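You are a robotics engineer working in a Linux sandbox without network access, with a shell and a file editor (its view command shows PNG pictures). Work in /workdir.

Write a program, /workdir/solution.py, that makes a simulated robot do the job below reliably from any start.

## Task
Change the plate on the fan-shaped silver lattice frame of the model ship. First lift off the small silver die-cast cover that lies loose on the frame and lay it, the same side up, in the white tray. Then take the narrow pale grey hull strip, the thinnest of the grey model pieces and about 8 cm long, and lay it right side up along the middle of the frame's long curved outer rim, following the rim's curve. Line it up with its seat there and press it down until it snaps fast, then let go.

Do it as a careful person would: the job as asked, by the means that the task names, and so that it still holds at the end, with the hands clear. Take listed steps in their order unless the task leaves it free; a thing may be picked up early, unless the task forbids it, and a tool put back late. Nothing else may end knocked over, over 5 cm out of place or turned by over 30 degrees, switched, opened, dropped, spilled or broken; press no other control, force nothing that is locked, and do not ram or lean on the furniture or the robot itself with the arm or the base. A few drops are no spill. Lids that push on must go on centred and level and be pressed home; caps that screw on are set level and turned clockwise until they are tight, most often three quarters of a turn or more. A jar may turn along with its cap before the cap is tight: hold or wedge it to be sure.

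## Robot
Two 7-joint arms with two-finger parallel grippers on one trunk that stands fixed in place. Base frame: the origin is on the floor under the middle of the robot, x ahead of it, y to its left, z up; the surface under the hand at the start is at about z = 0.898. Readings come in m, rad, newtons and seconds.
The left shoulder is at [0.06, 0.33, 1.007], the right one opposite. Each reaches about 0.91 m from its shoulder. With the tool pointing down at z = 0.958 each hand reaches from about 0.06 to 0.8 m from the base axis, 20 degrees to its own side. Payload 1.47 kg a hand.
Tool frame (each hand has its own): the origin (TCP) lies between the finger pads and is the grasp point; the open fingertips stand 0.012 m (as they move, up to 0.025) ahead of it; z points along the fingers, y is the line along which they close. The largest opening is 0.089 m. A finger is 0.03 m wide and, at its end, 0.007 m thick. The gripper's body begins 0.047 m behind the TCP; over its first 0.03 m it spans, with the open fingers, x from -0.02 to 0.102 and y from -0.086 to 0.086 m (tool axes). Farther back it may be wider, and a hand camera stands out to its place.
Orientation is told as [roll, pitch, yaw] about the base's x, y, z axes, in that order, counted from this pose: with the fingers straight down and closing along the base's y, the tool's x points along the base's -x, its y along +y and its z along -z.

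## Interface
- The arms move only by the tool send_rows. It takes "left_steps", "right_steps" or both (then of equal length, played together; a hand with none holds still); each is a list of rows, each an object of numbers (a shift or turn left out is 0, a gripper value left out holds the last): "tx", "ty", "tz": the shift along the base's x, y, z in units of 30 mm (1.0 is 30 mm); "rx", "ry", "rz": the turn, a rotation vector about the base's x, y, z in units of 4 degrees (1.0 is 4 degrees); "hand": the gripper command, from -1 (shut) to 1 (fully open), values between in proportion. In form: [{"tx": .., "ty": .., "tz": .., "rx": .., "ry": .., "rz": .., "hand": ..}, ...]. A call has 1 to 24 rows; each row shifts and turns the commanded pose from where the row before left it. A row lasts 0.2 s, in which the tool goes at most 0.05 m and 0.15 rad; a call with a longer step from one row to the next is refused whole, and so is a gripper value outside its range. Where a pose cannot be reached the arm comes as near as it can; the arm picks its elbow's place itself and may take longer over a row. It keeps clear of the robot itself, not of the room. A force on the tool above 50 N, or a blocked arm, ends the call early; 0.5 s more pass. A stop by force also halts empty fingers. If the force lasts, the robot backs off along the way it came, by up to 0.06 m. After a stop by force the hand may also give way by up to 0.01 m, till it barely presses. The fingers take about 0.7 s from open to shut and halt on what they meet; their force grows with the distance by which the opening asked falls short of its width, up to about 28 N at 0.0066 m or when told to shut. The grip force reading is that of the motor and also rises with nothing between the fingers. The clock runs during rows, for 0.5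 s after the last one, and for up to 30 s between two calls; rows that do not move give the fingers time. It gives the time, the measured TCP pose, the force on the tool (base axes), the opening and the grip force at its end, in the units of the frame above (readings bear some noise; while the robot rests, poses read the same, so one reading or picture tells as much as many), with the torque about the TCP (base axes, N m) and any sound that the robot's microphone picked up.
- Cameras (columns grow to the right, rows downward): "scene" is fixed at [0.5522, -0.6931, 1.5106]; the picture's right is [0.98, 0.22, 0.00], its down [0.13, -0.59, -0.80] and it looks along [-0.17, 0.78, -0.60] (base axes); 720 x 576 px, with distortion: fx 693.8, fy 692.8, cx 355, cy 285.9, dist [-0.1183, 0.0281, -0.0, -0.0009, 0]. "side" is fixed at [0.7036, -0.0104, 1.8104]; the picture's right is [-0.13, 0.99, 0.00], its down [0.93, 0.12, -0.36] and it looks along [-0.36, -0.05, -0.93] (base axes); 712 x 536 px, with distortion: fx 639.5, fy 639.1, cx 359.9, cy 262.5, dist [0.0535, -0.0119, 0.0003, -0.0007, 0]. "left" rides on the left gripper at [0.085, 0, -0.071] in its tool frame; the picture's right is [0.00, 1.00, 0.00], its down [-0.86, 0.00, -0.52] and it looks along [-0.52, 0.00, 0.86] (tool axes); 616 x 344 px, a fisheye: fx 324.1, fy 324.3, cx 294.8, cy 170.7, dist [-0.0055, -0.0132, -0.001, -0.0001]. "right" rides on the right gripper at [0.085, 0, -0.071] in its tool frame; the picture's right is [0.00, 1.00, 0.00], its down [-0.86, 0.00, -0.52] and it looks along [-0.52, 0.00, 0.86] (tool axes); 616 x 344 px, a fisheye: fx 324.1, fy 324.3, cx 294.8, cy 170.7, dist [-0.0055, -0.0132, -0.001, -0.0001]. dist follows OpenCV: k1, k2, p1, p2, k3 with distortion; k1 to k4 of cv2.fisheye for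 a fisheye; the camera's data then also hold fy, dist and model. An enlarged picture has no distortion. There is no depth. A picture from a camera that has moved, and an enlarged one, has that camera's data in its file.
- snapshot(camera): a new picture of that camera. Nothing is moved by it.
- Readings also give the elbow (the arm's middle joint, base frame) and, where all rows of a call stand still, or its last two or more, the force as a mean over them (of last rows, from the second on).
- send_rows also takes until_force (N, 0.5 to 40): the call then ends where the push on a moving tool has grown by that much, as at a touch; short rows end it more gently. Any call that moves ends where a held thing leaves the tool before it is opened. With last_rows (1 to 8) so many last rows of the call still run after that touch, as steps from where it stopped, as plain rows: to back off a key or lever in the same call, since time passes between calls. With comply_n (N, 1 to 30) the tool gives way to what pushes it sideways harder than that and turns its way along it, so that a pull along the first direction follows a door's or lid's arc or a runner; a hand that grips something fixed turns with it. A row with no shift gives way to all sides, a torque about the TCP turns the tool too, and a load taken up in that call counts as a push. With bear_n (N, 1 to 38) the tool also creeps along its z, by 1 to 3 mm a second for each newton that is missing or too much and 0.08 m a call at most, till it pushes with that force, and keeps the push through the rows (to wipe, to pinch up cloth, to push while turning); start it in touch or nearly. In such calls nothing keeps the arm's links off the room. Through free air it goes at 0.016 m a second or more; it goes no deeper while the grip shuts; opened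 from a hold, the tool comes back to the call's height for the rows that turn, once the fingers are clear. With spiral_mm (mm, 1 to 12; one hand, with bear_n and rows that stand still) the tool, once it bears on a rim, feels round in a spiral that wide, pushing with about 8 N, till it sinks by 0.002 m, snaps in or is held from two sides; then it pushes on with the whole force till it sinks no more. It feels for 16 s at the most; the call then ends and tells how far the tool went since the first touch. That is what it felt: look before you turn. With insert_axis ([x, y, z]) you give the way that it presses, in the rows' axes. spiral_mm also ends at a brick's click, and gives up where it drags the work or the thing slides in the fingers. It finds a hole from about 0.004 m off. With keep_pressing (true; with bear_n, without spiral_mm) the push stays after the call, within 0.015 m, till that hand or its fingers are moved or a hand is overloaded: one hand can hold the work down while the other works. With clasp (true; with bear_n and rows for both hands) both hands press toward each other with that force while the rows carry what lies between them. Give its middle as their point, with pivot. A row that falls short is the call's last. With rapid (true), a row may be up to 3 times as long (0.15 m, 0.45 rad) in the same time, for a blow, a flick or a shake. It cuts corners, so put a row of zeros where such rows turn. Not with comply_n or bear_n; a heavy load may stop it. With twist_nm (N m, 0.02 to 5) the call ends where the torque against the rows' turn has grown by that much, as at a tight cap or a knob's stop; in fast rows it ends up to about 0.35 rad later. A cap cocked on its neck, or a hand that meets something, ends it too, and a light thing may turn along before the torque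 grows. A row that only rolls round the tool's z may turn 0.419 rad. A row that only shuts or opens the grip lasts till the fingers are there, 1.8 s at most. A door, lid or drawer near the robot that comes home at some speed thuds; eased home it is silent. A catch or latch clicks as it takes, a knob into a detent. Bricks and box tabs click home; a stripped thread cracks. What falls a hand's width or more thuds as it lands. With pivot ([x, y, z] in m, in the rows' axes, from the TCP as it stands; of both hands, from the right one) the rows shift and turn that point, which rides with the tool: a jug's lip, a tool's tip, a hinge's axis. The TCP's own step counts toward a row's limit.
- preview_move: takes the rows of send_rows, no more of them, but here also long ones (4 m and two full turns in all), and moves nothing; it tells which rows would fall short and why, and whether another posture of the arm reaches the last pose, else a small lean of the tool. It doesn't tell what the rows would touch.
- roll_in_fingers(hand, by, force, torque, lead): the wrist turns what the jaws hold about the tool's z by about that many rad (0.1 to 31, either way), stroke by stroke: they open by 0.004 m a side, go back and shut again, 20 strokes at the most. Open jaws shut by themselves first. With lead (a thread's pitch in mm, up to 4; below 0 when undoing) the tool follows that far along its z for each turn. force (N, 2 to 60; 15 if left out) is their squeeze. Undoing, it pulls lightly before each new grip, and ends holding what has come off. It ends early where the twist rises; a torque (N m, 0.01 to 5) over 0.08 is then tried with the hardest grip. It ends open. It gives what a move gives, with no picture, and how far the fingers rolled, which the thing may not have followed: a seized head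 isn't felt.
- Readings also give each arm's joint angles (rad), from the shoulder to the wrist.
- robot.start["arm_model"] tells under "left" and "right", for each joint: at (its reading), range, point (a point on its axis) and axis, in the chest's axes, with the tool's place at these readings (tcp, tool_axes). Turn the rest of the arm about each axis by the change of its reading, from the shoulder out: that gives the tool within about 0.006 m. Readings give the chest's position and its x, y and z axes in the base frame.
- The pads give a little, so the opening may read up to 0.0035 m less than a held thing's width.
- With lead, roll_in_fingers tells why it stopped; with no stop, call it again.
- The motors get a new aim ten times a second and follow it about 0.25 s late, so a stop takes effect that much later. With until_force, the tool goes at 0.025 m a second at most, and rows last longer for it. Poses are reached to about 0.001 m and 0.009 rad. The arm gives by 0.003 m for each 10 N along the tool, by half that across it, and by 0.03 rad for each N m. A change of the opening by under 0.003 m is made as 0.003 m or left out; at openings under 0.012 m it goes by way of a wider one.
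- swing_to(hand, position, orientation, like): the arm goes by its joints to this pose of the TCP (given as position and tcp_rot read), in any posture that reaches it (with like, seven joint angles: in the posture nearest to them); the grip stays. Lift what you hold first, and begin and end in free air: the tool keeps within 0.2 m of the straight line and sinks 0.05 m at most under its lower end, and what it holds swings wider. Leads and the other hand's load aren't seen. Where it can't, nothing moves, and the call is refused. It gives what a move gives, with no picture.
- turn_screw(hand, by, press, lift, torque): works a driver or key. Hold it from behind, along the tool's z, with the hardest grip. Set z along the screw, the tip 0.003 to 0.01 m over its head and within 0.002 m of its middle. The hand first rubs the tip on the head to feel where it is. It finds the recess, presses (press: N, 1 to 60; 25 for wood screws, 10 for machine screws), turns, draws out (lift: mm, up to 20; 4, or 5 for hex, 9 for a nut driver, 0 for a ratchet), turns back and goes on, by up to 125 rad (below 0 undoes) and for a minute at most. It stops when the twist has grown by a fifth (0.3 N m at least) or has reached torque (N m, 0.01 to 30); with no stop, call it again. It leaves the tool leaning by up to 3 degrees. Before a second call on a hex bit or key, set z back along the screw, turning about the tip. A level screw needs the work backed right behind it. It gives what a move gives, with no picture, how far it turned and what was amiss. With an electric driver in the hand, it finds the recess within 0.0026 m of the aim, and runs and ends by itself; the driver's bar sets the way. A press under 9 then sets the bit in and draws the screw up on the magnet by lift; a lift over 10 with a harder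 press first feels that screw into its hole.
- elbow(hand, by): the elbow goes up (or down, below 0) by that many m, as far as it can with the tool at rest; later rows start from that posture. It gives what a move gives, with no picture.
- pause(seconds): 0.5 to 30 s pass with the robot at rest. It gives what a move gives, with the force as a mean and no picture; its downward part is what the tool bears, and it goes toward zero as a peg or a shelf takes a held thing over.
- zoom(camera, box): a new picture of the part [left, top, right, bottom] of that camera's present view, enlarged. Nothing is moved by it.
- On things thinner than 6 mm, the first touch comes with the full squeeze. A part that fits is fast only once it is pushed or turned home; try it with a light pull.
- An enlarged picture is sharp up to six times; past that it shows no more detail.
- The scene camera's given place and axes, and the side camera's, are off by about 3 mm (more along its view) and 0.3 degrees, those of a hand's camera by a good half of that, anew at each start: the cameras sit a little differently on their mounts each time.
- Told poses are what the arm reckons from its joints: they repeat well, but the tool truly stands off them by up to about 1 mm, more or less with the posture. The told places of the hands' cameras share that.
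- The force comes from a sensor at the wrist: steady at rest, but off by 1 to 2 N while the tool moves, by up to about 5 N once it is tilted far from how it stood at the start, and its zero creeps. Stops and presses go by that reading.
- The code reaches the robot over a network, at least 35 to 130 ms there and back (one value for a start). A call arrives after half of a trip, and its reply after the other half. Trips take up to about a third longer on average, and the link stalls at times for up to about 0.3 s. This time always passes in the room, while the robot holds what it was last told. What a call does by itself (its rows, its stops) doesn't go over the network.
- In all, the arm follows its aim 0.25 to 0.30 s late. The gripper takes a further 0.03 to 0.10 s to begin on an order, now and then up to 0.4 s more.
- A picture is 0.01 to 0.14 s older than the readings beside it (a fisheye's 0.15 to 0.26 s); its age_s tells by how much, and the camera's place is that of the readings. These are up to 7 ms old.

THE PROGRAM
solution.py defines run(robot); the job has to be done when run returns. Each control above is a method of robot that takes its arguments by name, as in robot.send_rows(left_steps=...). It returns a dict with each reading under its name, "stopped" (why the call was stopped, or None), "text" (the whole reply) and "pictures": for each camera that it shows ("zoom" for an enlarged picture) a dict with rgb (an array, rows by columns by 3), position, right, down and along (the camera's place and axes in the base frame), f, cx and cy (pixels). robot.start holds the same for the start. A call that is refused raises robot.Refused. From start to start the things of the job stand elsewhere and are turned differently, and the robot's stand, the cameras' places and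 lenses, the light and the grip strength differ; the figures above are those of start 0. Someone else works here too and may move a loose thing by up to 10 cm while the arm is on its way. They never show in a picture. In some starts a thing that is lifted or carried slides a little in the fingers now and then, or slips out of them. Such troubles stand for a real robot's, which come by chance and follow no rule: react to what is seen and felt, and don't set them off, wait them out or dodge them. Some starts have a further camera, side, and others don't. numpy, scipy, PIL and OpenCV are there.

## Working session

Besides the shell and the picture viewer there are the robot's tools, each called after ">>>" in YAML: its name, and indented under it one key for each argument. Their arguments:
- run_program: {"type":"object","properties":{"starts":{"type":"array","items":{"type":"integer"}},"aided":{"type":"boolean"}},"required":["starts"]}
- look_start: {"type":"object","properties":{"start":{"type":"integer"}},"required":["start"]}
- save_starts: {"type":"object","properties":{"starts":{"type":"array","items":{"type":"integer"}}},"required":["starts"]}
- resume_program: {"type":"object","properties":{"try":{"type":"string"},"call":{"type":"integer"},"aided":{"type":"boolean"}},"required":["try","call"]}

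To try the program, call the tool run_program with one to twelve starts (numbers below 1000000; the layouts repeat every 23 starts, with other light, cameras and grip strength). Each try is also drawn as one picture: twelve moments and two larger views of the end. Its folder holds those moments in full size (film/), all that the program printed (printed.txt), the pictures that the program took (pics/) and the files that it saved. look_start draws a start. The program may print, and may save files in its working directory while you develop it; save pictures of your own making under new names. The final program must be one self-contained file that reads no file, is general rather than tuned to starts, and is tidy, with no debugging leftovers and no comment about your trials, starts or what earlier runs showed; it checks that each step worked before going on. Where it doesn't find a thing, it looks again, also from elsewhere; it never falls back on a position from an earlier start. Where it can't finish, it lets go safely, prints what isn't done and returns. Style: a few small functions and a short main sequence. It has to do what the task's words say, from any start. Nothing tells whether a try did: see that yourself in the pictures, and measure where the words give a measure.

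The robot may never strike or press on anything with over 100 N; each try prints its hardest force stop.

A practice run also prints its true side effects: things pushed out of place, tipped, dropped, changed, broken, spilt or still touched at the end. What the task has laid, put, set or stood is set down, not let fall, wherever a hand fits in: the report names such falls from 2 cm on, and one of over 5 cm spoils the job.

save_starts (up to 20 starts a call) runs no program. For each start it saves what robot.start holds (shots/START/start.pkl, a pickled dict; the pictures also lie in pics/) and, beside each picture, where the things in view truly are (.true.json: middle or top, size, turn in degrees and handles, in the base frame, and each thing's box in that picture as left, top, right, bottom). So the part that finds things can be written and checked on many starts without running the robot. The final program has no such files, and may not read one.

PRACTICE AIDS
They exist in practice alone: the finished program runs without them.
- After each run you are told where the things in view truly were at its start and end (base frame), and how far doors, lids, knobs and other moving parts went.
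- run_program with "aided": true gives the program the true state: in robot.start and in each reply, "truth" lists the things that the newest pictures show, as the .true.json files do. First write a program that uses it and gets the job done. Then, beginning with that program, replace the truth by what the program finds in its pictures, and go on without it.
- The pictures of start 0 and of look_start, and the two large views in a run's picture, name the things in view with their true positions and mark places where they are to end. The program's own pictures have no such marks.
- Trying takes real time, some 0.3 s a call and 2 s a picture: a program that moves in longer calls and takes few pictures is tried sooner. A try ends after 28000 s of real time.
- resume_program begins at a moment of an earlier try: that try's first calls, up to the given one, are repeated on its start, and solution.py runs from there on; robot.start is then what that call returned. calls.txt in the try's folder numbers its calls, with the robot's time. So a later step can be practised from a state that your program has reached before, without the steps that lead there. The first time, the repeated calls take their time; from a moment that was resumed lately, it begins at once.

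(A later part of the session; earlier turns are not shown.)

```bash
cd /workdir && cat src/b_arm.py
```

```text
# ---------------------------------------------------------------- the robot

class Unfinished(Exception):
    """The job can't be carried on."""


class Missed(Exception):
    """The hand didn't get to the thing, doesn't have it, or no longer has it."""


class Arm:
    """One arm. Its pose is the TCP's, counted from the fingers pointing down and closing along y."""

    def __init__(self, robot, side, pictures):
        self.robot, self.side, self.pictures, self.reply = robot, side, pictures, robot.start
        self.sign = 1 if side == "left" else -1
        self.mid_yaw = 2.4 * self.sign
        self.shoulder = np.add(robot.start["chest position"], robot.start["arm_model"][side]["point"][0])
        self.heard, self.holding, self.taken_at = "", False, None

    @property
    def pose(self):
        pose = pose_at(self.reply[f"{self.side}_position"])
        pose[:3, :3] = Rotation.from_euler("xyz", self.reply[f"{self.side}_tcp_rot"]).as_matrix()
        return pose

    @property
    def z(self):
        return self.pose[2, 3]

    @property
    def tips(self):
        return (self.pose @ shifted(z=-FINGER_LENGTH))[:3, 3]

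    @property
    def opening(self):
        return self.reply[f"{self.side}_opening"]

    @property
    def load(self):
        return -self.reply[f"{self.side}_contact_force"][2]

    @property
    def snapped(self):
        """Whether a snap was heard, and no pop of the part coming off again after it."""
        return self.heard.rfind("snap") > self.heard.rfind("pop")

    def stretch(self, pose):
        return np.linalg.norm(pose[:2, 3] - self.shoulder[:2])

    def grip_pose(self, pose, turn=0.0):
        """The upright pose that grips a thing across its width and leaves the wrist room for a later turn."""
        def effort(yaw):
            yaw = wrap(yaw, self.mid_yaw)
            strain = max(abs(yaw - self.mid_yaw), abs(wrap(yaw + turn - self.mid_yaw)))
            return abs(yaw - wrap(yaw_of(self.pose), self.mid_yaw)) + 10 * (strain > 2.8)
        return pose_at(pose[:3, 3], min(yaw_of(pose) + np.pi / 2, yaw_of(pose) - np.pi / 2, key=effort))

    def leaning(self, pose, spare=0.0):
        """Tips an upright pose about the fingertips, as far as the arm needs to get there with reach to spare."""
        outward = np.append(pose[:2, 3] - self.shoulder[:2], 0) / self.stretch(pose)
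        lean = np.clip((self.stretch(pose) + spare - UPRIGHT_REACH) / 0.24, 0, 0.45)
        tips = pose @ shifted(z=-FINGER_LENGTH) @ turned(lean * np.cross(outward, (0, 0, 1)) @ pose[:3, :3])
        return shifted(z=40 * MM * lean) @ tips @ shifted(z=FINGER_LENGTH)

    def send(self, rows, **options):
        self.pictures.clear()
        rows = [{key: float(value) for key, value in row.items()} for row in rows]
        self.reply = self.robot.send_rows(**{f"{self.side}_steps": rows}, **options)
        self.heard += str(self.reply.get("heard", ""))
        stopped = self.reply["stopped"]
        if self.holding and (self.reply[f"{self.side}_grip_force"] < 4 or "left the tool" in str(stopped)):
            raise Missed
        return stopped

    def open(self, width):
        self.holding = False
        self.send([{"hand": min(2 * width / FULL_OPENING - 1, 1)}])

    def grip(self, width, squeeze):
        """Shuts on a thing of this width and tells whether it has it. If so, moves raise Missed once it is lost."""
        self.open(width - squeeze)
        self.holding, self.taken_at = -3.3 * MM < self.opening - width < 2 * MM, self.pose
        return self.holding

    def follow(self, poses, **options):
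        """Goes through these poses, with one row for each, unless it is stopped."""
        rows = []
        for a, b in zip([self.pose, *poses], poses):
            turn = Rotation.from_matrix(b[:3, :3] @ a[:3, :3].T).as_rotvec(degrees=True)
            rows.append(dict(zip(("tx", "ty", "tz", "rx", "ry", "rz"), [*(b - a)[:3, 3] / 0.03, *turn / 4])))
        for first in range(0, len(rows), 24):
            if self.send(rows[first:first + 24], **options):
                return

    def move(self, target, step=40 * MM):
        """Goes straight to a pose, turning the wrist within its range. Tells whether it got there."""
        ends = self.pose, target
        yaws = [wrap(yaw_of(end), self.mid_yaw) for end in ends]
        leans = [Rotation.from_matrix((end @ turned((0, 0, -yaw)))[:3, :3]).as_rotvec()
                 for end, yaw in zip(ends, yaws)]
        places = [end[:3, 3] for end in ends]
        angle = abs(yaws[1] - yaws[0]) + np.linalg.norm(leans[1] - leans[0])
        count = 2 + int(max(np.linalg.norm(places[1] - places[0]) / step, angle / 0.14))
        path = zip(*(np.linspace(*pair, count)[1:] for pair in (places, leans, yaws)))
        self.follow([shifted(*place) @ turned(lean) @ turned((0, 0, yaw)) for place, lean, yaw in path])
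        return np.all(np.abs(self.pose - target) < (0.04, 0.04, 0.04, 5 * MM))

    def rise(self, z, step=40 * MM):
        """Goes straight up to this height; after a press, the first move only takes the load off."""
        for _ in range(3):
            if self.z < z - 1.5 * MM:
                self.move(at_height(self.pose, z), step)

    def hover(self, pose, height):
        """Goes to where the hand's camera looks at an upright pose's place, the TCP this far over the table.

        If its posture keeps it from getting there, it sets out afresh from its parking place.
        """
        self.rise(TABLE_Z + 0.07)
        low = self.leaning(at_height(pose, TABLE_Z + FINGER_LENGTH), spare=0.4 * (height - 0.05))
        view = low @ shifted(z=height - FINGER_LENGTH)
        if not self.move(view):
            self.park()
            self.move(view)

    def touch_down(self, above, step=10 * MM, tips_z=TABLE_Z - 10 * MM):
        """Goes to a pose and sinks till it meets something, twice over to be sure, or till the tips are at tips_z."""
        if not self.move(above, step):
            raise Missed
        last = np.inf
        while last - self.z > 0.7 * MM and self.z > tips_z + FINGER_LENGTH + 0.7 * MM:
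            last, drop = self.z, min(self.z - FINGER_LENGTH - tips_z, 24 * MM)
            count = int(np.ceil(0.99 * drop / MM))
            self.send([{"tz": -drop / count / 0.03}] * count, until_force=2.5)

    def let_go(self):
        """Opens the fingers a little and draws them straight up."""
        self.open(self.opening + 9 * MM)
        self.rise(self.z + 15 * MM, 5 * MM)
        self.rise(TABLE_Z + 0.085)

    def set_down(self, hand):
        """Carries what it holds to over this pose of the hand, and sets it down there."""
        self.rise(self.taken_at[2, 3] + 19 * MM, 4 * MM)
        self.touch_down(at_height(hand, self.z), 20 * MM)
        self.let_go()

    def drag(self, spot, way):
        """Draws a flat thing 18 mm along the table, with the shut fingertips on this spot of its back."""
        self.open(0)
        self.touch_down(at_height(self.grip_pose(spot), TABLE_Z + FINGER_LENGTH + 20 * MM))
        tx, ty = way[:2] / np.linalg.norm(way[:2]) * 2 * MM / 0.03
        self.send([{}] * 6 + [{"tx": tx, "ty": ty}] * 9, bear_n=6)
        self.rise(TABLE_Z + 0.1)

    def park(self):
        """Goes out of the way and back to its first posture, after setting down anything that it still holds."""
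        if self.holding:
            self.holding = False
            self.touch_down(self.pose)
            self.let_go()
        home = pose_at((0.33, 0.45 * self.sign, TABLE_Z + 0.27))
        if distance(self.pose, home) > 0.01:
            self.rise(TABLE_Z + 0.085)
            self.move(home)
            with suppress(self.robot.Refused):
                self.reply = self.robot.swing_to(hand=self.side, position=home[:3, 3].tolist(), orientation=[0, 0, 0],
                                                 like=self.robot.start[f"{self.side}_joint angles"])


class Bench:
    """The two arms and the cameras, and the ways of finding things with them."""

    def __init__(self, robot):
        self.robot, self.pictures = robot, dict(robot.start["pictures"])
        self.cameras = list(self.pictures)
        self.arms = [Arm(robot, side, self.pictures) for side in ("left", "right")]

    def look(self, camera):
        """The camera's present picture; it is taken anew after any move."""
        if camera not in self.pictures:
            self.pictures[camera] = self.robot.snapshot(camera=camera)["pictures"][camera]
        return self.pictures[camera]

    def zoom(self, camera, pose):
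        """An enlarged picture of the 12 cm round a place."""
        view = self.look(camera)
        half = min(0.062 * view["f"] / np.linalg.norm(pose[:3, 3] - view["position"]), 130) * np.array([1, 0.5])
        centre = np.clip(project(view, pose[:3, 3]), half, view["rgb"].shape[1::-1] - half)
        box = [int(edge) for edge in (*centre - half, *centre + half)]
        return self.robot.zoom(camera=camera, box=box)["pictures"]["zoom"]

    def nearer_arm(self, *poses):
        """The arm that best reaches all of these poses; the other one is moved out of its way."""
        near, far = sorted(self.arms, key=lambda arm: max(map(arm.stretch, poses)))
        far.park()
        return near

    def confirm(self, camera, shape, pose):
        """A known pose as this camera now shows it, and whether it does show the shape there."""
        seen, share = fit(self.look(camera), shape, pose, 20 * MM, lift=4 * MM, tilt=0.005)
        return (seen, True) if share > 0.4 else (pose, False)

    def search(self, shape):
        """The shape's pose from the camera that shows it best, or None."""
        pose, score = best(found for camera in self.cameras for found in candidates(self.look(camera), shape))
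        return level(pose) if score > 0.65 else None

    def locate(self, shape, search=None):
        """Searches for the shape, if need be again with the arms out of the way and from other places."""
        search, places = search or (lambda: self.search(shape)), [None, *LOOKOUTS]
        while (pose := search()) is None:
            if not places:
                raise Unfinished(f"the {shape.name} is nowhere to be seen")
            for arm in self.arms:
                arm.park()
            if place := places.pop(0):
                view = pose_at((*place, TABLE_Z + 0.22))
                self.nearer_arm(view).move(view)
        return pose
```

```bash
cd /workdir && cat src/a_vision.py && cp -r src src_v10 && cat dev/tail.py && cat dev/rounds.py && ./build.sh
```

```text
"""Moves the die-cast cover from the ship frame into the tray, then snaps the hull strip onto the rim.

Lengths are in metres and angles in radians, except for the outlines, which are in millimetres.
A pose is a 4 x 4 matrix in the base frame; the origin of each thing lies on its top face.
"""
from contextlib import suppress

import cv2
import numpy as np
from scipy.ndimage import gaussian_filter1d, map_coordinates, maximum_filter
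from scipy.spatial.transform import Rotation

MM = 0.001
TABLE_Z = 0.898
WORK_CENTRE, WORK_RADIUS = (0.5, 0.0), 0.45
LOOKOUTS = (0.4, 0.05), (0.55, -0.1), (0.4, 0.25), (0.3, -0.15)      # where a hand goes to search from
FULL_OPENING = 0.0887
FINGER_LENGTH = 0.025        # from the TCP to the tips of nearly shut fingers
CARRY_Z = TABLE_Z + 0.044    # the TCP's height at which the held strip clears the frame and its screws
OVER_TRAY_Z = TABLE_Z + 0.061    # and that at which the held cover clears the tray's walls
COVER_WIDTH, STRIP_WIDTH = 25.3 * MM, 9.7 * MM      # as the fingers read them
UPRIGHT_REACH = 0.675        # from the shoulder, with the fingers straight down


# ---------------------------------------------------------------- poses

def shifted(x=0.0, y=0.0, z=0.0):
    pose = np.eye(4)
    pose[:3, 3] = x, y, z
    return pose


def turned(rotation_vector):
    pose = np.eye(4)
    pose[:3, :3] = Rotation.from_rotvec(rotation_vector).as_matrix()
    return pose


def pose_at(position, yaw=0.0):
    return shifted(*position) @ turned((0, 0, yaw))


def at_height(pose, z):
    return shifted(z=z - pose[2, 3]) @ pose


def yaw_of(pose):
    return np.arctan2(pose[1, 0], pose[0, 0])


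def wrap(angle, around=0.0):
    return (angle - around + np.pi) % (2 * np.pi) - np.pi + around


def distance(a, b):
    """The horizontal distance between two poses."""
    return np.linalg.norm(a[:2, 3] - b[:2, 3])


def level(pose):
    return pose_at(pose[:3, 3], yaw_of(pose))


QUARTER_TURN, HALF_TURN = turned((0, 0, np.pi / 2)), turned((0, 0, np.pi))


# ---------------------------------------------------------------- shapes

class Shape:
    """A thing's top face: counter-clockwise polygons, and points with outward normals along their edges.

    All in millimetres: its height over the table, the cell size at which it is searched for,
    the spacing of the points, and the width of its edges.
    """

    def __init__(self, name, polygons, height, cell, spacing, edge):
        self.name, self.height, self.cell, self.edge = name, height * MM, cell * MM, edge * MM
        polygons = [np.array(p, np.float32) for p in polygons]
        edges = []
        for polygon in polygons:
            for a, b in zip(polygon, np.roll(polygon, -1, axis=0)):
                count = max(1, round(np.linalg.norm(b - a) / spacing))
                normal = np.array([b[1] - a[1], a[0] - b[0]]) / np.linalg.norm(b - a)
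                for share in (np.arange(count) + 0.5) / count:
                    point = a + share * (b - a)
                    outside = tuple(map(float, point + 3 * normal))
                    if all(cv2.pointPolygonTest(p, outside, True) < -2.5 for p in polygons if p is not polygon):
                        edges.append([*point * MM, 0, *normal, 0])
        self.points, self.normals = np.hsplit(np.array(edges), 2)
        self.polygons = [p * MM for p in polygons]


RADII = 114.4, 169.1, 224.0, 278.8       # of the frame's arcs


def bar(a, b, width):
    side = np.array([b[1] - a[1], a[0] - b[0]]) / np.linalg.norm(b - a) * width / 2
    return [a + side, b + side, b - side, a - side]


def lattice():
    """The frame's spokes and arcs; the origin is the middle of the outer rim, x points outward."""
    def node(radius, degrees):
        return radius * np.array([np.cos(np.radians(degrees)), np.sin(np.radians(degrees))]) - (RADII[-1], 0)

    spokes = [bar(node(RADII[0], a), node(RADII[-1], a), 7.5) for a in range(-30, 31, 15)]
    return spokes + [bar(node(r, a), node(r, a + 10), width)
                     for r, width in zip(RADII, (6.4, 6.5, 6.8, 6.9)) for a in range(-30, 30, 10)]


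FRAME = Shape("frame", lattice(), height=9, cell=3, spacing=3, edge=1)
BOSSES = np.array([(x, side * y, 0) for x, y in ((-2.5, 15), (-62, 58), (-96, 49.5)) for side in (1, -1)]) * MM
TRAY = Shape("tray", [[(60, -72), (60, 72), (52, 80), (-52, 80), (-60, 72), (-60, -72), (-52, -80), (52, -80)]],
             height=22, cell=4, spacing=4, edge=4)
COVER = Shape("cover", [[(-12.5, -40), (6.5, -38), (12.5, -20), (12.5, 20), (6.5, 38), (-12.5, 40)]],
              height=16, cell=1.5, spacing=1.5, edge=2.5)
STRIP = Shape("strip", [[(3.7, -40.25), (3.43, -30.6), (3.18, -22.6), (2.95, -12.7), (2.83, -2.7), (2.76, 7.2),
                         (2.64, 17.2), (2.49, 25.1), (2.29, 33.85), (-5.54, 31.65), (-5.87, 26.1), (-6.2, 21.1),
                         (-6.53, 15.2), (-6.72, 9.2), (-6.8, 3.2), (-6.8, -2.7), (-6.69, -8.7), (-6.39, -14.7),
                         (-5.93, -19.7), (-5.26, -24.6), (-4.51, -29.6), (-3.73, -34.6)]],
              height=3.3, cell=1.5, spacing=0.7, edge=1)
UPTURNED = Shape("strip", [STRIP.polygons[0][::-1] * (1, -1) / MM], height=2.5, cell=1.5, spacing=0.7, edge=1)
MIDDLE = shifted(x=-2 * MM)              # from the strip's origin to halfway between its long edges
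HOLES = Shape("seat", [[(1.7 * np.cos(a), y - 1.7 * np.sin(a)) for a in np.radians(range(0, 360, 15))]
                       for y in (-15, 15)], height=11, cell=0.3, spacing=1, edge=0.4)
SEAT = shifted(-2.5 * MM, 1.9 * MM, 1.5 * MM)       # from the frame to the middle between the holes for the pegs


# ---------------------------------------------------------------- seeing

def project(picture, points):
    """The pixels (column, row) at which points of the base frame appear."""
    rays = (points - picture["position"]) @ np.array([picture[k] for k in ("right", "down", "along")]).T
    a, b = np.moveaxis(rays[..., :2] / np.maximum(rays[..., 2:], 1e-6), -1, 0)
    k, r2 = picture.get("dist"), a * a + b * b
    if picture.get("model") == "fisheye":
        angle = np.arctan(np.sqrt(r2))
        scale = angle * np.polyval([*k[::-1], 1], angle ** 2) / np.sqrt(r2 + 1e-18)
        a, b = a * scale, b * scale
    elif k is not None:
        scale = np.polyval([k[4], k[1], k[0], 1], np.minimum(r2, 2))
        a, b = (a * scale + 2 * k[2] * a * b + k[3] * (r2 + 2 * a * a),
                b * scale + 2 * k[3] * a * b + k[2] * (r2 + 2 * b * b))
    return np.stack([picture["cx"] + picture["f"] * a, picture["cy"] + picture.get("fy", picture["f"]) * b], -1)


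def brightness(picture, points):
    """The grey values at which points of the base frame appear; NaN outside the picture."""
    if "grey" not in picture:
        picture["grey"] = picture["rgb"].mean(axis=2)
    pixels = project(picture, points)
    return map_coordinates(picture["grey"], [pixels[..., 1], pixels[..., 0]], order=1, cval=np.nan)


def strip_views(picture):
    """Two ways of seeing the strip, each with the score that it must reach.

    On the bare table it is simply bright; among the frame's bars only its greenish tint tells it apart.
    """
    rgb = cv2.GaussianBlur(np.float32(picture["rgb"]), (0, 0), 1)
    tint, grey = rgb @ np.float32((-0.58, 1, -0.42)), rgb.mean(axis=2)
    tint = (tint - grey * np.median(tint / (grey + 5))) * (rgb.max(axis=2) < 250)
    return (picture, 0.75), ({**picture, "grey": np.clip(20 + 10 * tint, 0, 150)}, 0.55)


def edge_offsets(picture, points, normals, reach, blur):
    """How far along each normal the picture turns from bright to dark, and where it does so clearly."""
    steps = np.linspace(-reach, reach, 41)
    step, row = steps[1] - steps[0], np.arange(len(points))
    profiles = brightness(picture, points[:, None] + steps[:, None] * normals[:, None])
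    seen, profiles = np.isfinite(profiles).all(axis=1), np.nan_to_num(profiles)
    slopes = -gaussian_filter1d(profiles, max(1.2, blur / step), axis=1, order=1, mode="nearest")
    peak = slopes[:, 1:-1].argmax(axis=1) + 1
    before, at, after = (slopes[row, peak + i] for i in (-1, 0, 1))
    offsets = steps[peak] + step * np.clip(0.5 * (before - after) / (before - 2 * at + after - 1e-9), -1, 1)
    inner, outer = (profiles[row, np.clip(peak + i, 0, 40)] for i in (-8, 8))
    return offsets, seen & (inner - outer > 4 + 0.1 * inner), seen


def fit(picture, shape, guess, reach, lift=0.01 * MM, tilt=1e-4):
    """Fits the shape's outline to the picture's edges within reach of a guessed pose.

    lift and tilt tell how unsure the guess's height and slope are. Returns the pose and the share
    of the outline in view that lies on edges.
    """
    pose, moved = guess.copy(), np.zeros(6)
    prior = np.diag(1 / np.array([0.05, 0.05, lift, tilt, tilt, 1.0]) ** 2)
    pixel = np.linalg.norm(guess[:3, 3] - picture["position"]) / picture["f"]
    finest = max(shape.edge, 2.5 * pixel)
    for span in np.geomspace(max(reach, finest), finest, 7):
        arms, normals, up = shape.points @ pose[:3, :3].T, shape.normals @ pose[:3, :3].T, pose[:3, 2]
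        offsets, clear, seen = edge_offsets(picture, arms + pose[:3, 3], normals, span, 0.7 * pixel)
        rays = arms + pose[:3, 3] - picture["position"]
        gains = normals - np.outer((normals * rays).sum(axis=1) / (rays @ up), up)
        jacobian, change = np.hstack([gains, np.cross(arms, gains)]), np.zeros(6)
        for tolerance in np.geomspace(span, span / 7, 8):
            weights = clear / (1 + ((offsets - jacobian @ change) / tolerance) ** 2) / (0.5 * span) ** 2
            change = np.linalg.solve(jacobian.T * weights @ jacobian + prior,
                                     jacobian.T @ (weights * offsets) - prior @ moved)
        moved += change
        pose[:3, 3] += change[:3]
        pose[:3, :3] = Rotation.from_rotvec(change[3:]).as_matrix() @ pose[:3, :3]
    on_edge = clear & (np.abs(offsets - jacobian @ change) < 0.3 * finest)
    return pose, on_edge.sum() / max(seen.sum(), 0.5 * len(seen))


def top_view(picture, z, centre, radius, cell):
    """A level grid of points round centre, and the grey values there; what is out of view counts as dark."""
    axis = np.arange(-radius, radius, cell)
    grid = np.stack(np.broadcast_arrays(centre[0] + axis, centre[1] + axis[:, None], z), axis=-1)
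    view = brightness(picture, grid)
    return grid, np.float32(np.nan_to_num(view, nan=np.percentile(picture["grey"], 25)))


def best_matches(grid, shape, match):
    """Tries the shape's silhouette at all turns; match scores it at all places. Returns four poses with scores."""
    top, top_yaw = np.zeros((2, *grid.shape[:2]))
    for yaw in np.radians(np.arange(0, 360, 4)):
        corners = [p @ turned((0, 0, yaw))[:2, :2].T / shape.cell for p in shape.polygons]
        low = np.floor(np.vstack(corners).min(axis=0)).astype(int) - 4
        size = np.ceil(np.vstack(corners).max(axis=0)).astype(int) + 5 - low
        silhouette = np.zeros(4 * size[::-1], np.uint8)
        for polygon in corners:
            cv2.fillPoly(silhouette, [np.round(4 * (polygon - low) + 1.5).astype(np.int32)], 255)
        scores = match(np.float32(cv2.resize(silhouette, tuple(size), interpolation=cv2.INTER_AREA)))
        scores = cv2.warpAffine(scores, np.c_[np.eye(2), -low], top.shape)
        top_yaw[scores > top], top = yaw, np.maximum(top, scores)
    peaks = np.argwhere((top == maximum_filter(top, 11)) & (top > 0.3))
    peaks = sorted(map(tuple, peaks), key=lambda peak: -top[peak])[:4]
    return [(pose_at(grid[peak], top_yaw[peak]), top[peak]) for peak in peaks]


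def candidates(picture, shape, centre=WORK_CENTRE, radius=WORK_RADIUS, tilt=0.005):
    """Yields likely poses of a bright shape that lies on the table, each with a score from 0 to 1."""
    grid, view = top_view(picture, TABLE_Z + shape.height, centre, radius, shape.cell)
    view += 3 * (np.indices(view.shape).sum(axis=0) % 2)        # keeps blank areas from matching
    for guess, likeness in best_matches(grid, shape, lambda s: cv2.matchTemplate(view, s, cv2.TM_CCOEFF_NORMED)):
        pose, share = best(fit(picture, shape, start, 3 * shape.cell, lift=3 * MM, tilt=tilt)
                           for start in (guess, guess @ HALF_TURN))
        yield pose, share * likeness ** 0.5


def best(scored):
    """The pose with the highest score, and that score."""
    return max(scored, key=lambda pair: pair[1], default=(None, 0.0))


def morph(image, operation, size):
    return cv2.morphologyEx(image, operation, cv2.getStructuringElement(cv2.MORPH_ELLIPSE, (size, size)))


def lone_lines(picture):
    """Yields the poses of thin bright things of the strip's length that have only bare table round them."""
    grid, view = top_view(picture, TABLE_Z + STRIP.height, WORK_CENTRE, WORK_RADIUS, MM)
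    view = np.log(cv2.GaussianBlur(view, (0, 0), 1) + 10)
    edges, ridges = morph(view, cv2.MORPH_GRADIENT, 5) > 0.25, morph(view, cv2.MORPH_TOPHAT, 17) > 0.4
    count, patches = cv2.connectedComponents(morph(np.uint8(edges), cv2.MORPH_DILATE, 15))
    for patch in (patches == number for number in range(1, count)):
        (x, y), size, degrees = cv2.minAreaRect(np.float32(grid[patch & edges][:, :2]))
        if 66 * MM < max(size) < 95 * MM and min(size) < 25 * MM and (patch & ridges).sum() > 150:
            yield pose_at((x, y, TABLE_Z + STRIP.height), np.radians(degrees + 90 * np.argmin(size)))


def inside_tray(tray, points):
    """How far points lie inside the tray's outline."""
    return (TRAY.polygons[0].max(axis=0) - np.abs((points - tray[:3, 3]) @ tray[:3, :2])).min(axis=-1)


def find_cover(picture, tray, place):
    """The cover's pose near a place, or None.

    Outside the tray it is a bright patch wider than the frame's bars; inside, only its dark outline shows.
    """
    grid, view = top_view(picture, TABLE_Z + COVER.height, place[:2, 3], 0.17, COVER.cell)
    view, depth = np.log(view + 10), inside_tray(tray, grid)
    dark = np.percentile(view, 25)
    patches = morph(np.where(depth < -2 * MM, view, dark), cv2.MORPH_OPEN, 7)
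    edges = (morph(patches, cv2.MORPH_GRADIENT, 3) / 0.3 * (depth < -4 * MM)
             + morph(cv2.GaussianBlur(view, (0, 0), 0.6), cv2.MORPH_BLACKHAT, 5) / 0.05 * (depth > 11 * MM))
    edges = morph(np.minimum(edges, 1) ** 2, cv2.MORPH_DILATE, 3)
    not_cover = np.maximum(edges, (patches < dark + 0.25) & (depth < -4 * MM))

    def match(silhouette):
        body = np.float32(silhouette > 127)
        rim, core = body - morph(body, cv2.MORPH_ERODE, 3), morph(body, cv2.MORPH_ERODE, 9)
        return (cv2.matchTemplate(edges, rim / rim.sum(), cv2.TM_CCORR)
                - cv2.matchTemplate(not_cover, core / core.sum(), cv2.TM_CCORR))

    pose, score = best((pose, score - 20 * distance(pose, place) ** 2)
                       for pose, score in best_matches(grid, COVER, match))
    return pose if score > 0.5 else None


# ======================================================== dev logging
import sys as _sys
def _fmt(p):
    return 'None' if p is None else '(%.1f %.1f %.1f | %.2f %.2f %.2f)' % (*(p[:3,3]*1000), *Rotation.from_matrix(p[:3,:3]).as_euler('xyz',degrees=True))
_N=[0]; _SEEN={}
class _Spy:
    def __init__(s, r): s.r=r; s.start=r.start; s.Refused=r.Refused; s.tr(r.start)
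    def tr(s, r):
        for t in r.get('truth', []):
            if t['name'] in ('narrow hull strip','die-cast hull cover','metal ship frame','parts tray'):
                v=(t.get('centre',t.get('top')),t.get('yaw'),t.get('tilt'))
                if t['name']=='parts tray': v=(v[0][:2],v[1])
                if _SEEN.get(t['name'])!=v: _SEEN[t['name']]=v; print('      TRUE',t['name'],v)
    def __getattr__(s, name):
        def call(**kw):
            r=getattr(s.r,name)(**kw); _N[0]+=1
            who=[f.f_code.co_name for f in (_sys._getframe(i) for i in range(1,4))]
            if name=='send_rows':
                side='left' if 'left_steps' in kw else 'right'
                o={k:v for k,v in kw.items() if not k.endswith('_steps')}
                print('%3d %5.1f %s %s n=%d %s p=%s rot=%s F=%s op=%.1f g=%.0f %s %s'%(_N[0],r['clock'],side[0].upper(),'<'.join(who[1:]),len(kw[side+'_steps']),o or '',
                    np.round(np.array(r[side+'_position'])*1000,1).tolist(),np.round(np.degrees(r[side+'_tcp_rot']),1).tolist(),r[side+'_contact_force'],r[side+'_opening']*1000,r[side+'_grip_force'],
                    ('STOP '+r['stopped'].split('): ')[-1][:(14 if 'changed by as much' in r['stopped'] else 120)]) if r['stopped'] else '',{k:v for k,v in r.items() if 'heard' in k or 'went' in k or 'short' in k} or ''))
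                i=r['text'].find('out of reach')
                if i>=0: print('      SHORT',r['text'][i:i+150].replace('\n',' '),r[side+'_joint angles'])
            else: print('%3d %s %s'%(_N[0],name,kw if name!='swing_to' else kw['hand']))
            s.tr(r)
            return r
        return call
_fit,_cand,_run=fit,candidates,run
def fit(picture, shape, guess, *a, **k):
    r=_fit(picture, shape, guess, *a, **k)
    if _sys._getframe(1).f_code.co_name not in ('<genexpr>','<listcomp>'): print('      fit',shape.name,_fmt(guess),'->',_fmt(r[0]),'%.2f'%r[1])
    return r
def candidates(picture, shape, *a, **k):
    r=list(_cand(picture, shape, *a, **k)); q=sorted(r,key=lambda p:-p[1])
    Z=bool(k)
    if q and (Z or q[0][1]>0.4): print('      find'+('Z' if Z else '')+('g' if picture.get('grey',np.zeros(1)).dtype==np.float32 else ''),'UPT' if shape is UPTURNED else shape.name,_fmt(q[0][0]),' '.join('%.2f'%s for p,s in q[:2]))
    return r
_find_cover,_bm=find_cover,best_matches
def best_matches(grid,shape,match):
    r=_bm(grid,shape,match); _SEEN['bm']=r; return r
def find_cover(*a):
    r=_find_cover(*a); print('      find_cover',_fmt(r),['%.2f@%.0f,%.0f'%(s,*(p[:2,3]*1000)) for p,s in _SEEN['bm'][:3]]); return r
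_lone=lone_lines
def lone_lines(picture):
    r=list(_lone(picture))
    if r: print('      lone',np.round(picture['position'],2).tolist(),[_fmt(q) for q in r])
    return r
def run(robot):
    import io, contextlib, traceback
    buf=io.StringIO()
    try:
        with contextlib.redirect_stdout(buf): _run(_Spy(robot))
    finally:
        open('log.txt','w').write(buf.getvalue())
        for l in buf.getvalue().splitlines():
            if l.startswith('Not done'): print(l)
        print('slips',buf.getvalue().count('left the tool'),'short',buf.getvalue().count('SHORT'))
import re,sys
for run in sys.argv[1:]:
    T='';out=[];t0=None
    for l in open(f'/workdir/runs/{run}/log.txt'):
        m=re.match(r'\s*TRUE narrow hull strip \(\[(.*?)\], (.*?), (.*?)\)',l)
        if m: p=eval(m[1]); T='(%d,%d,%d|%d,%s)'%(p[0]*1000,p[1]*1000,p[2]*1000-898,float(m[2]),m[3]); continue
        m=re.match(r'\s*(\d+) +([\d.]+) ([LR]) (\S+) .*p=(\[.*?\]) rot=(\[.*?\]).* op=([\d.]+) g=(\d+)(.*)',l)
        if not m:
            if 'Not done' in l: out.append(l.strip())
            continue
        n,op,g,rest=int(m[1]),float(m[7]),int(m[8]),m[9]; rot=eval(m[6]); p=eval(m[5])
        if 'open' in m[4] and 4<op<12 and (g>=4 or p[2]<940): out.append('\n%d %s%s %s z%.0f op%.1f%s'%(n,m[3],'P' if abs(rot[1])>30 else '',T,p[2]-923,op,'' if g>=4 else ' EMPTY')); t0=float(m[2])
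        elif 'open' in m[4] and t0: out.append('%.0fs'%(float(m[2])-t0)); t0=None
        if 'left the tool' in rest: out.append('LOST')
        elif 'STOP' in rest and 'touch_down' not in m[4]: out.append('STOP@%d'%n)
        if 'heard' in rest: out.append(re.search(r"'heard': '(.*?)'",rest)[1])
        if 'drag' in m[4]: out.append('drag')
        if abs(p[2]-929)<1.5 and op>14 and op<26 and 'follow' in m[4] and abs(rot[1])<2: out.append('brush')
    print(run,' '.join(out),'\nend',T)
973 solution.py
```

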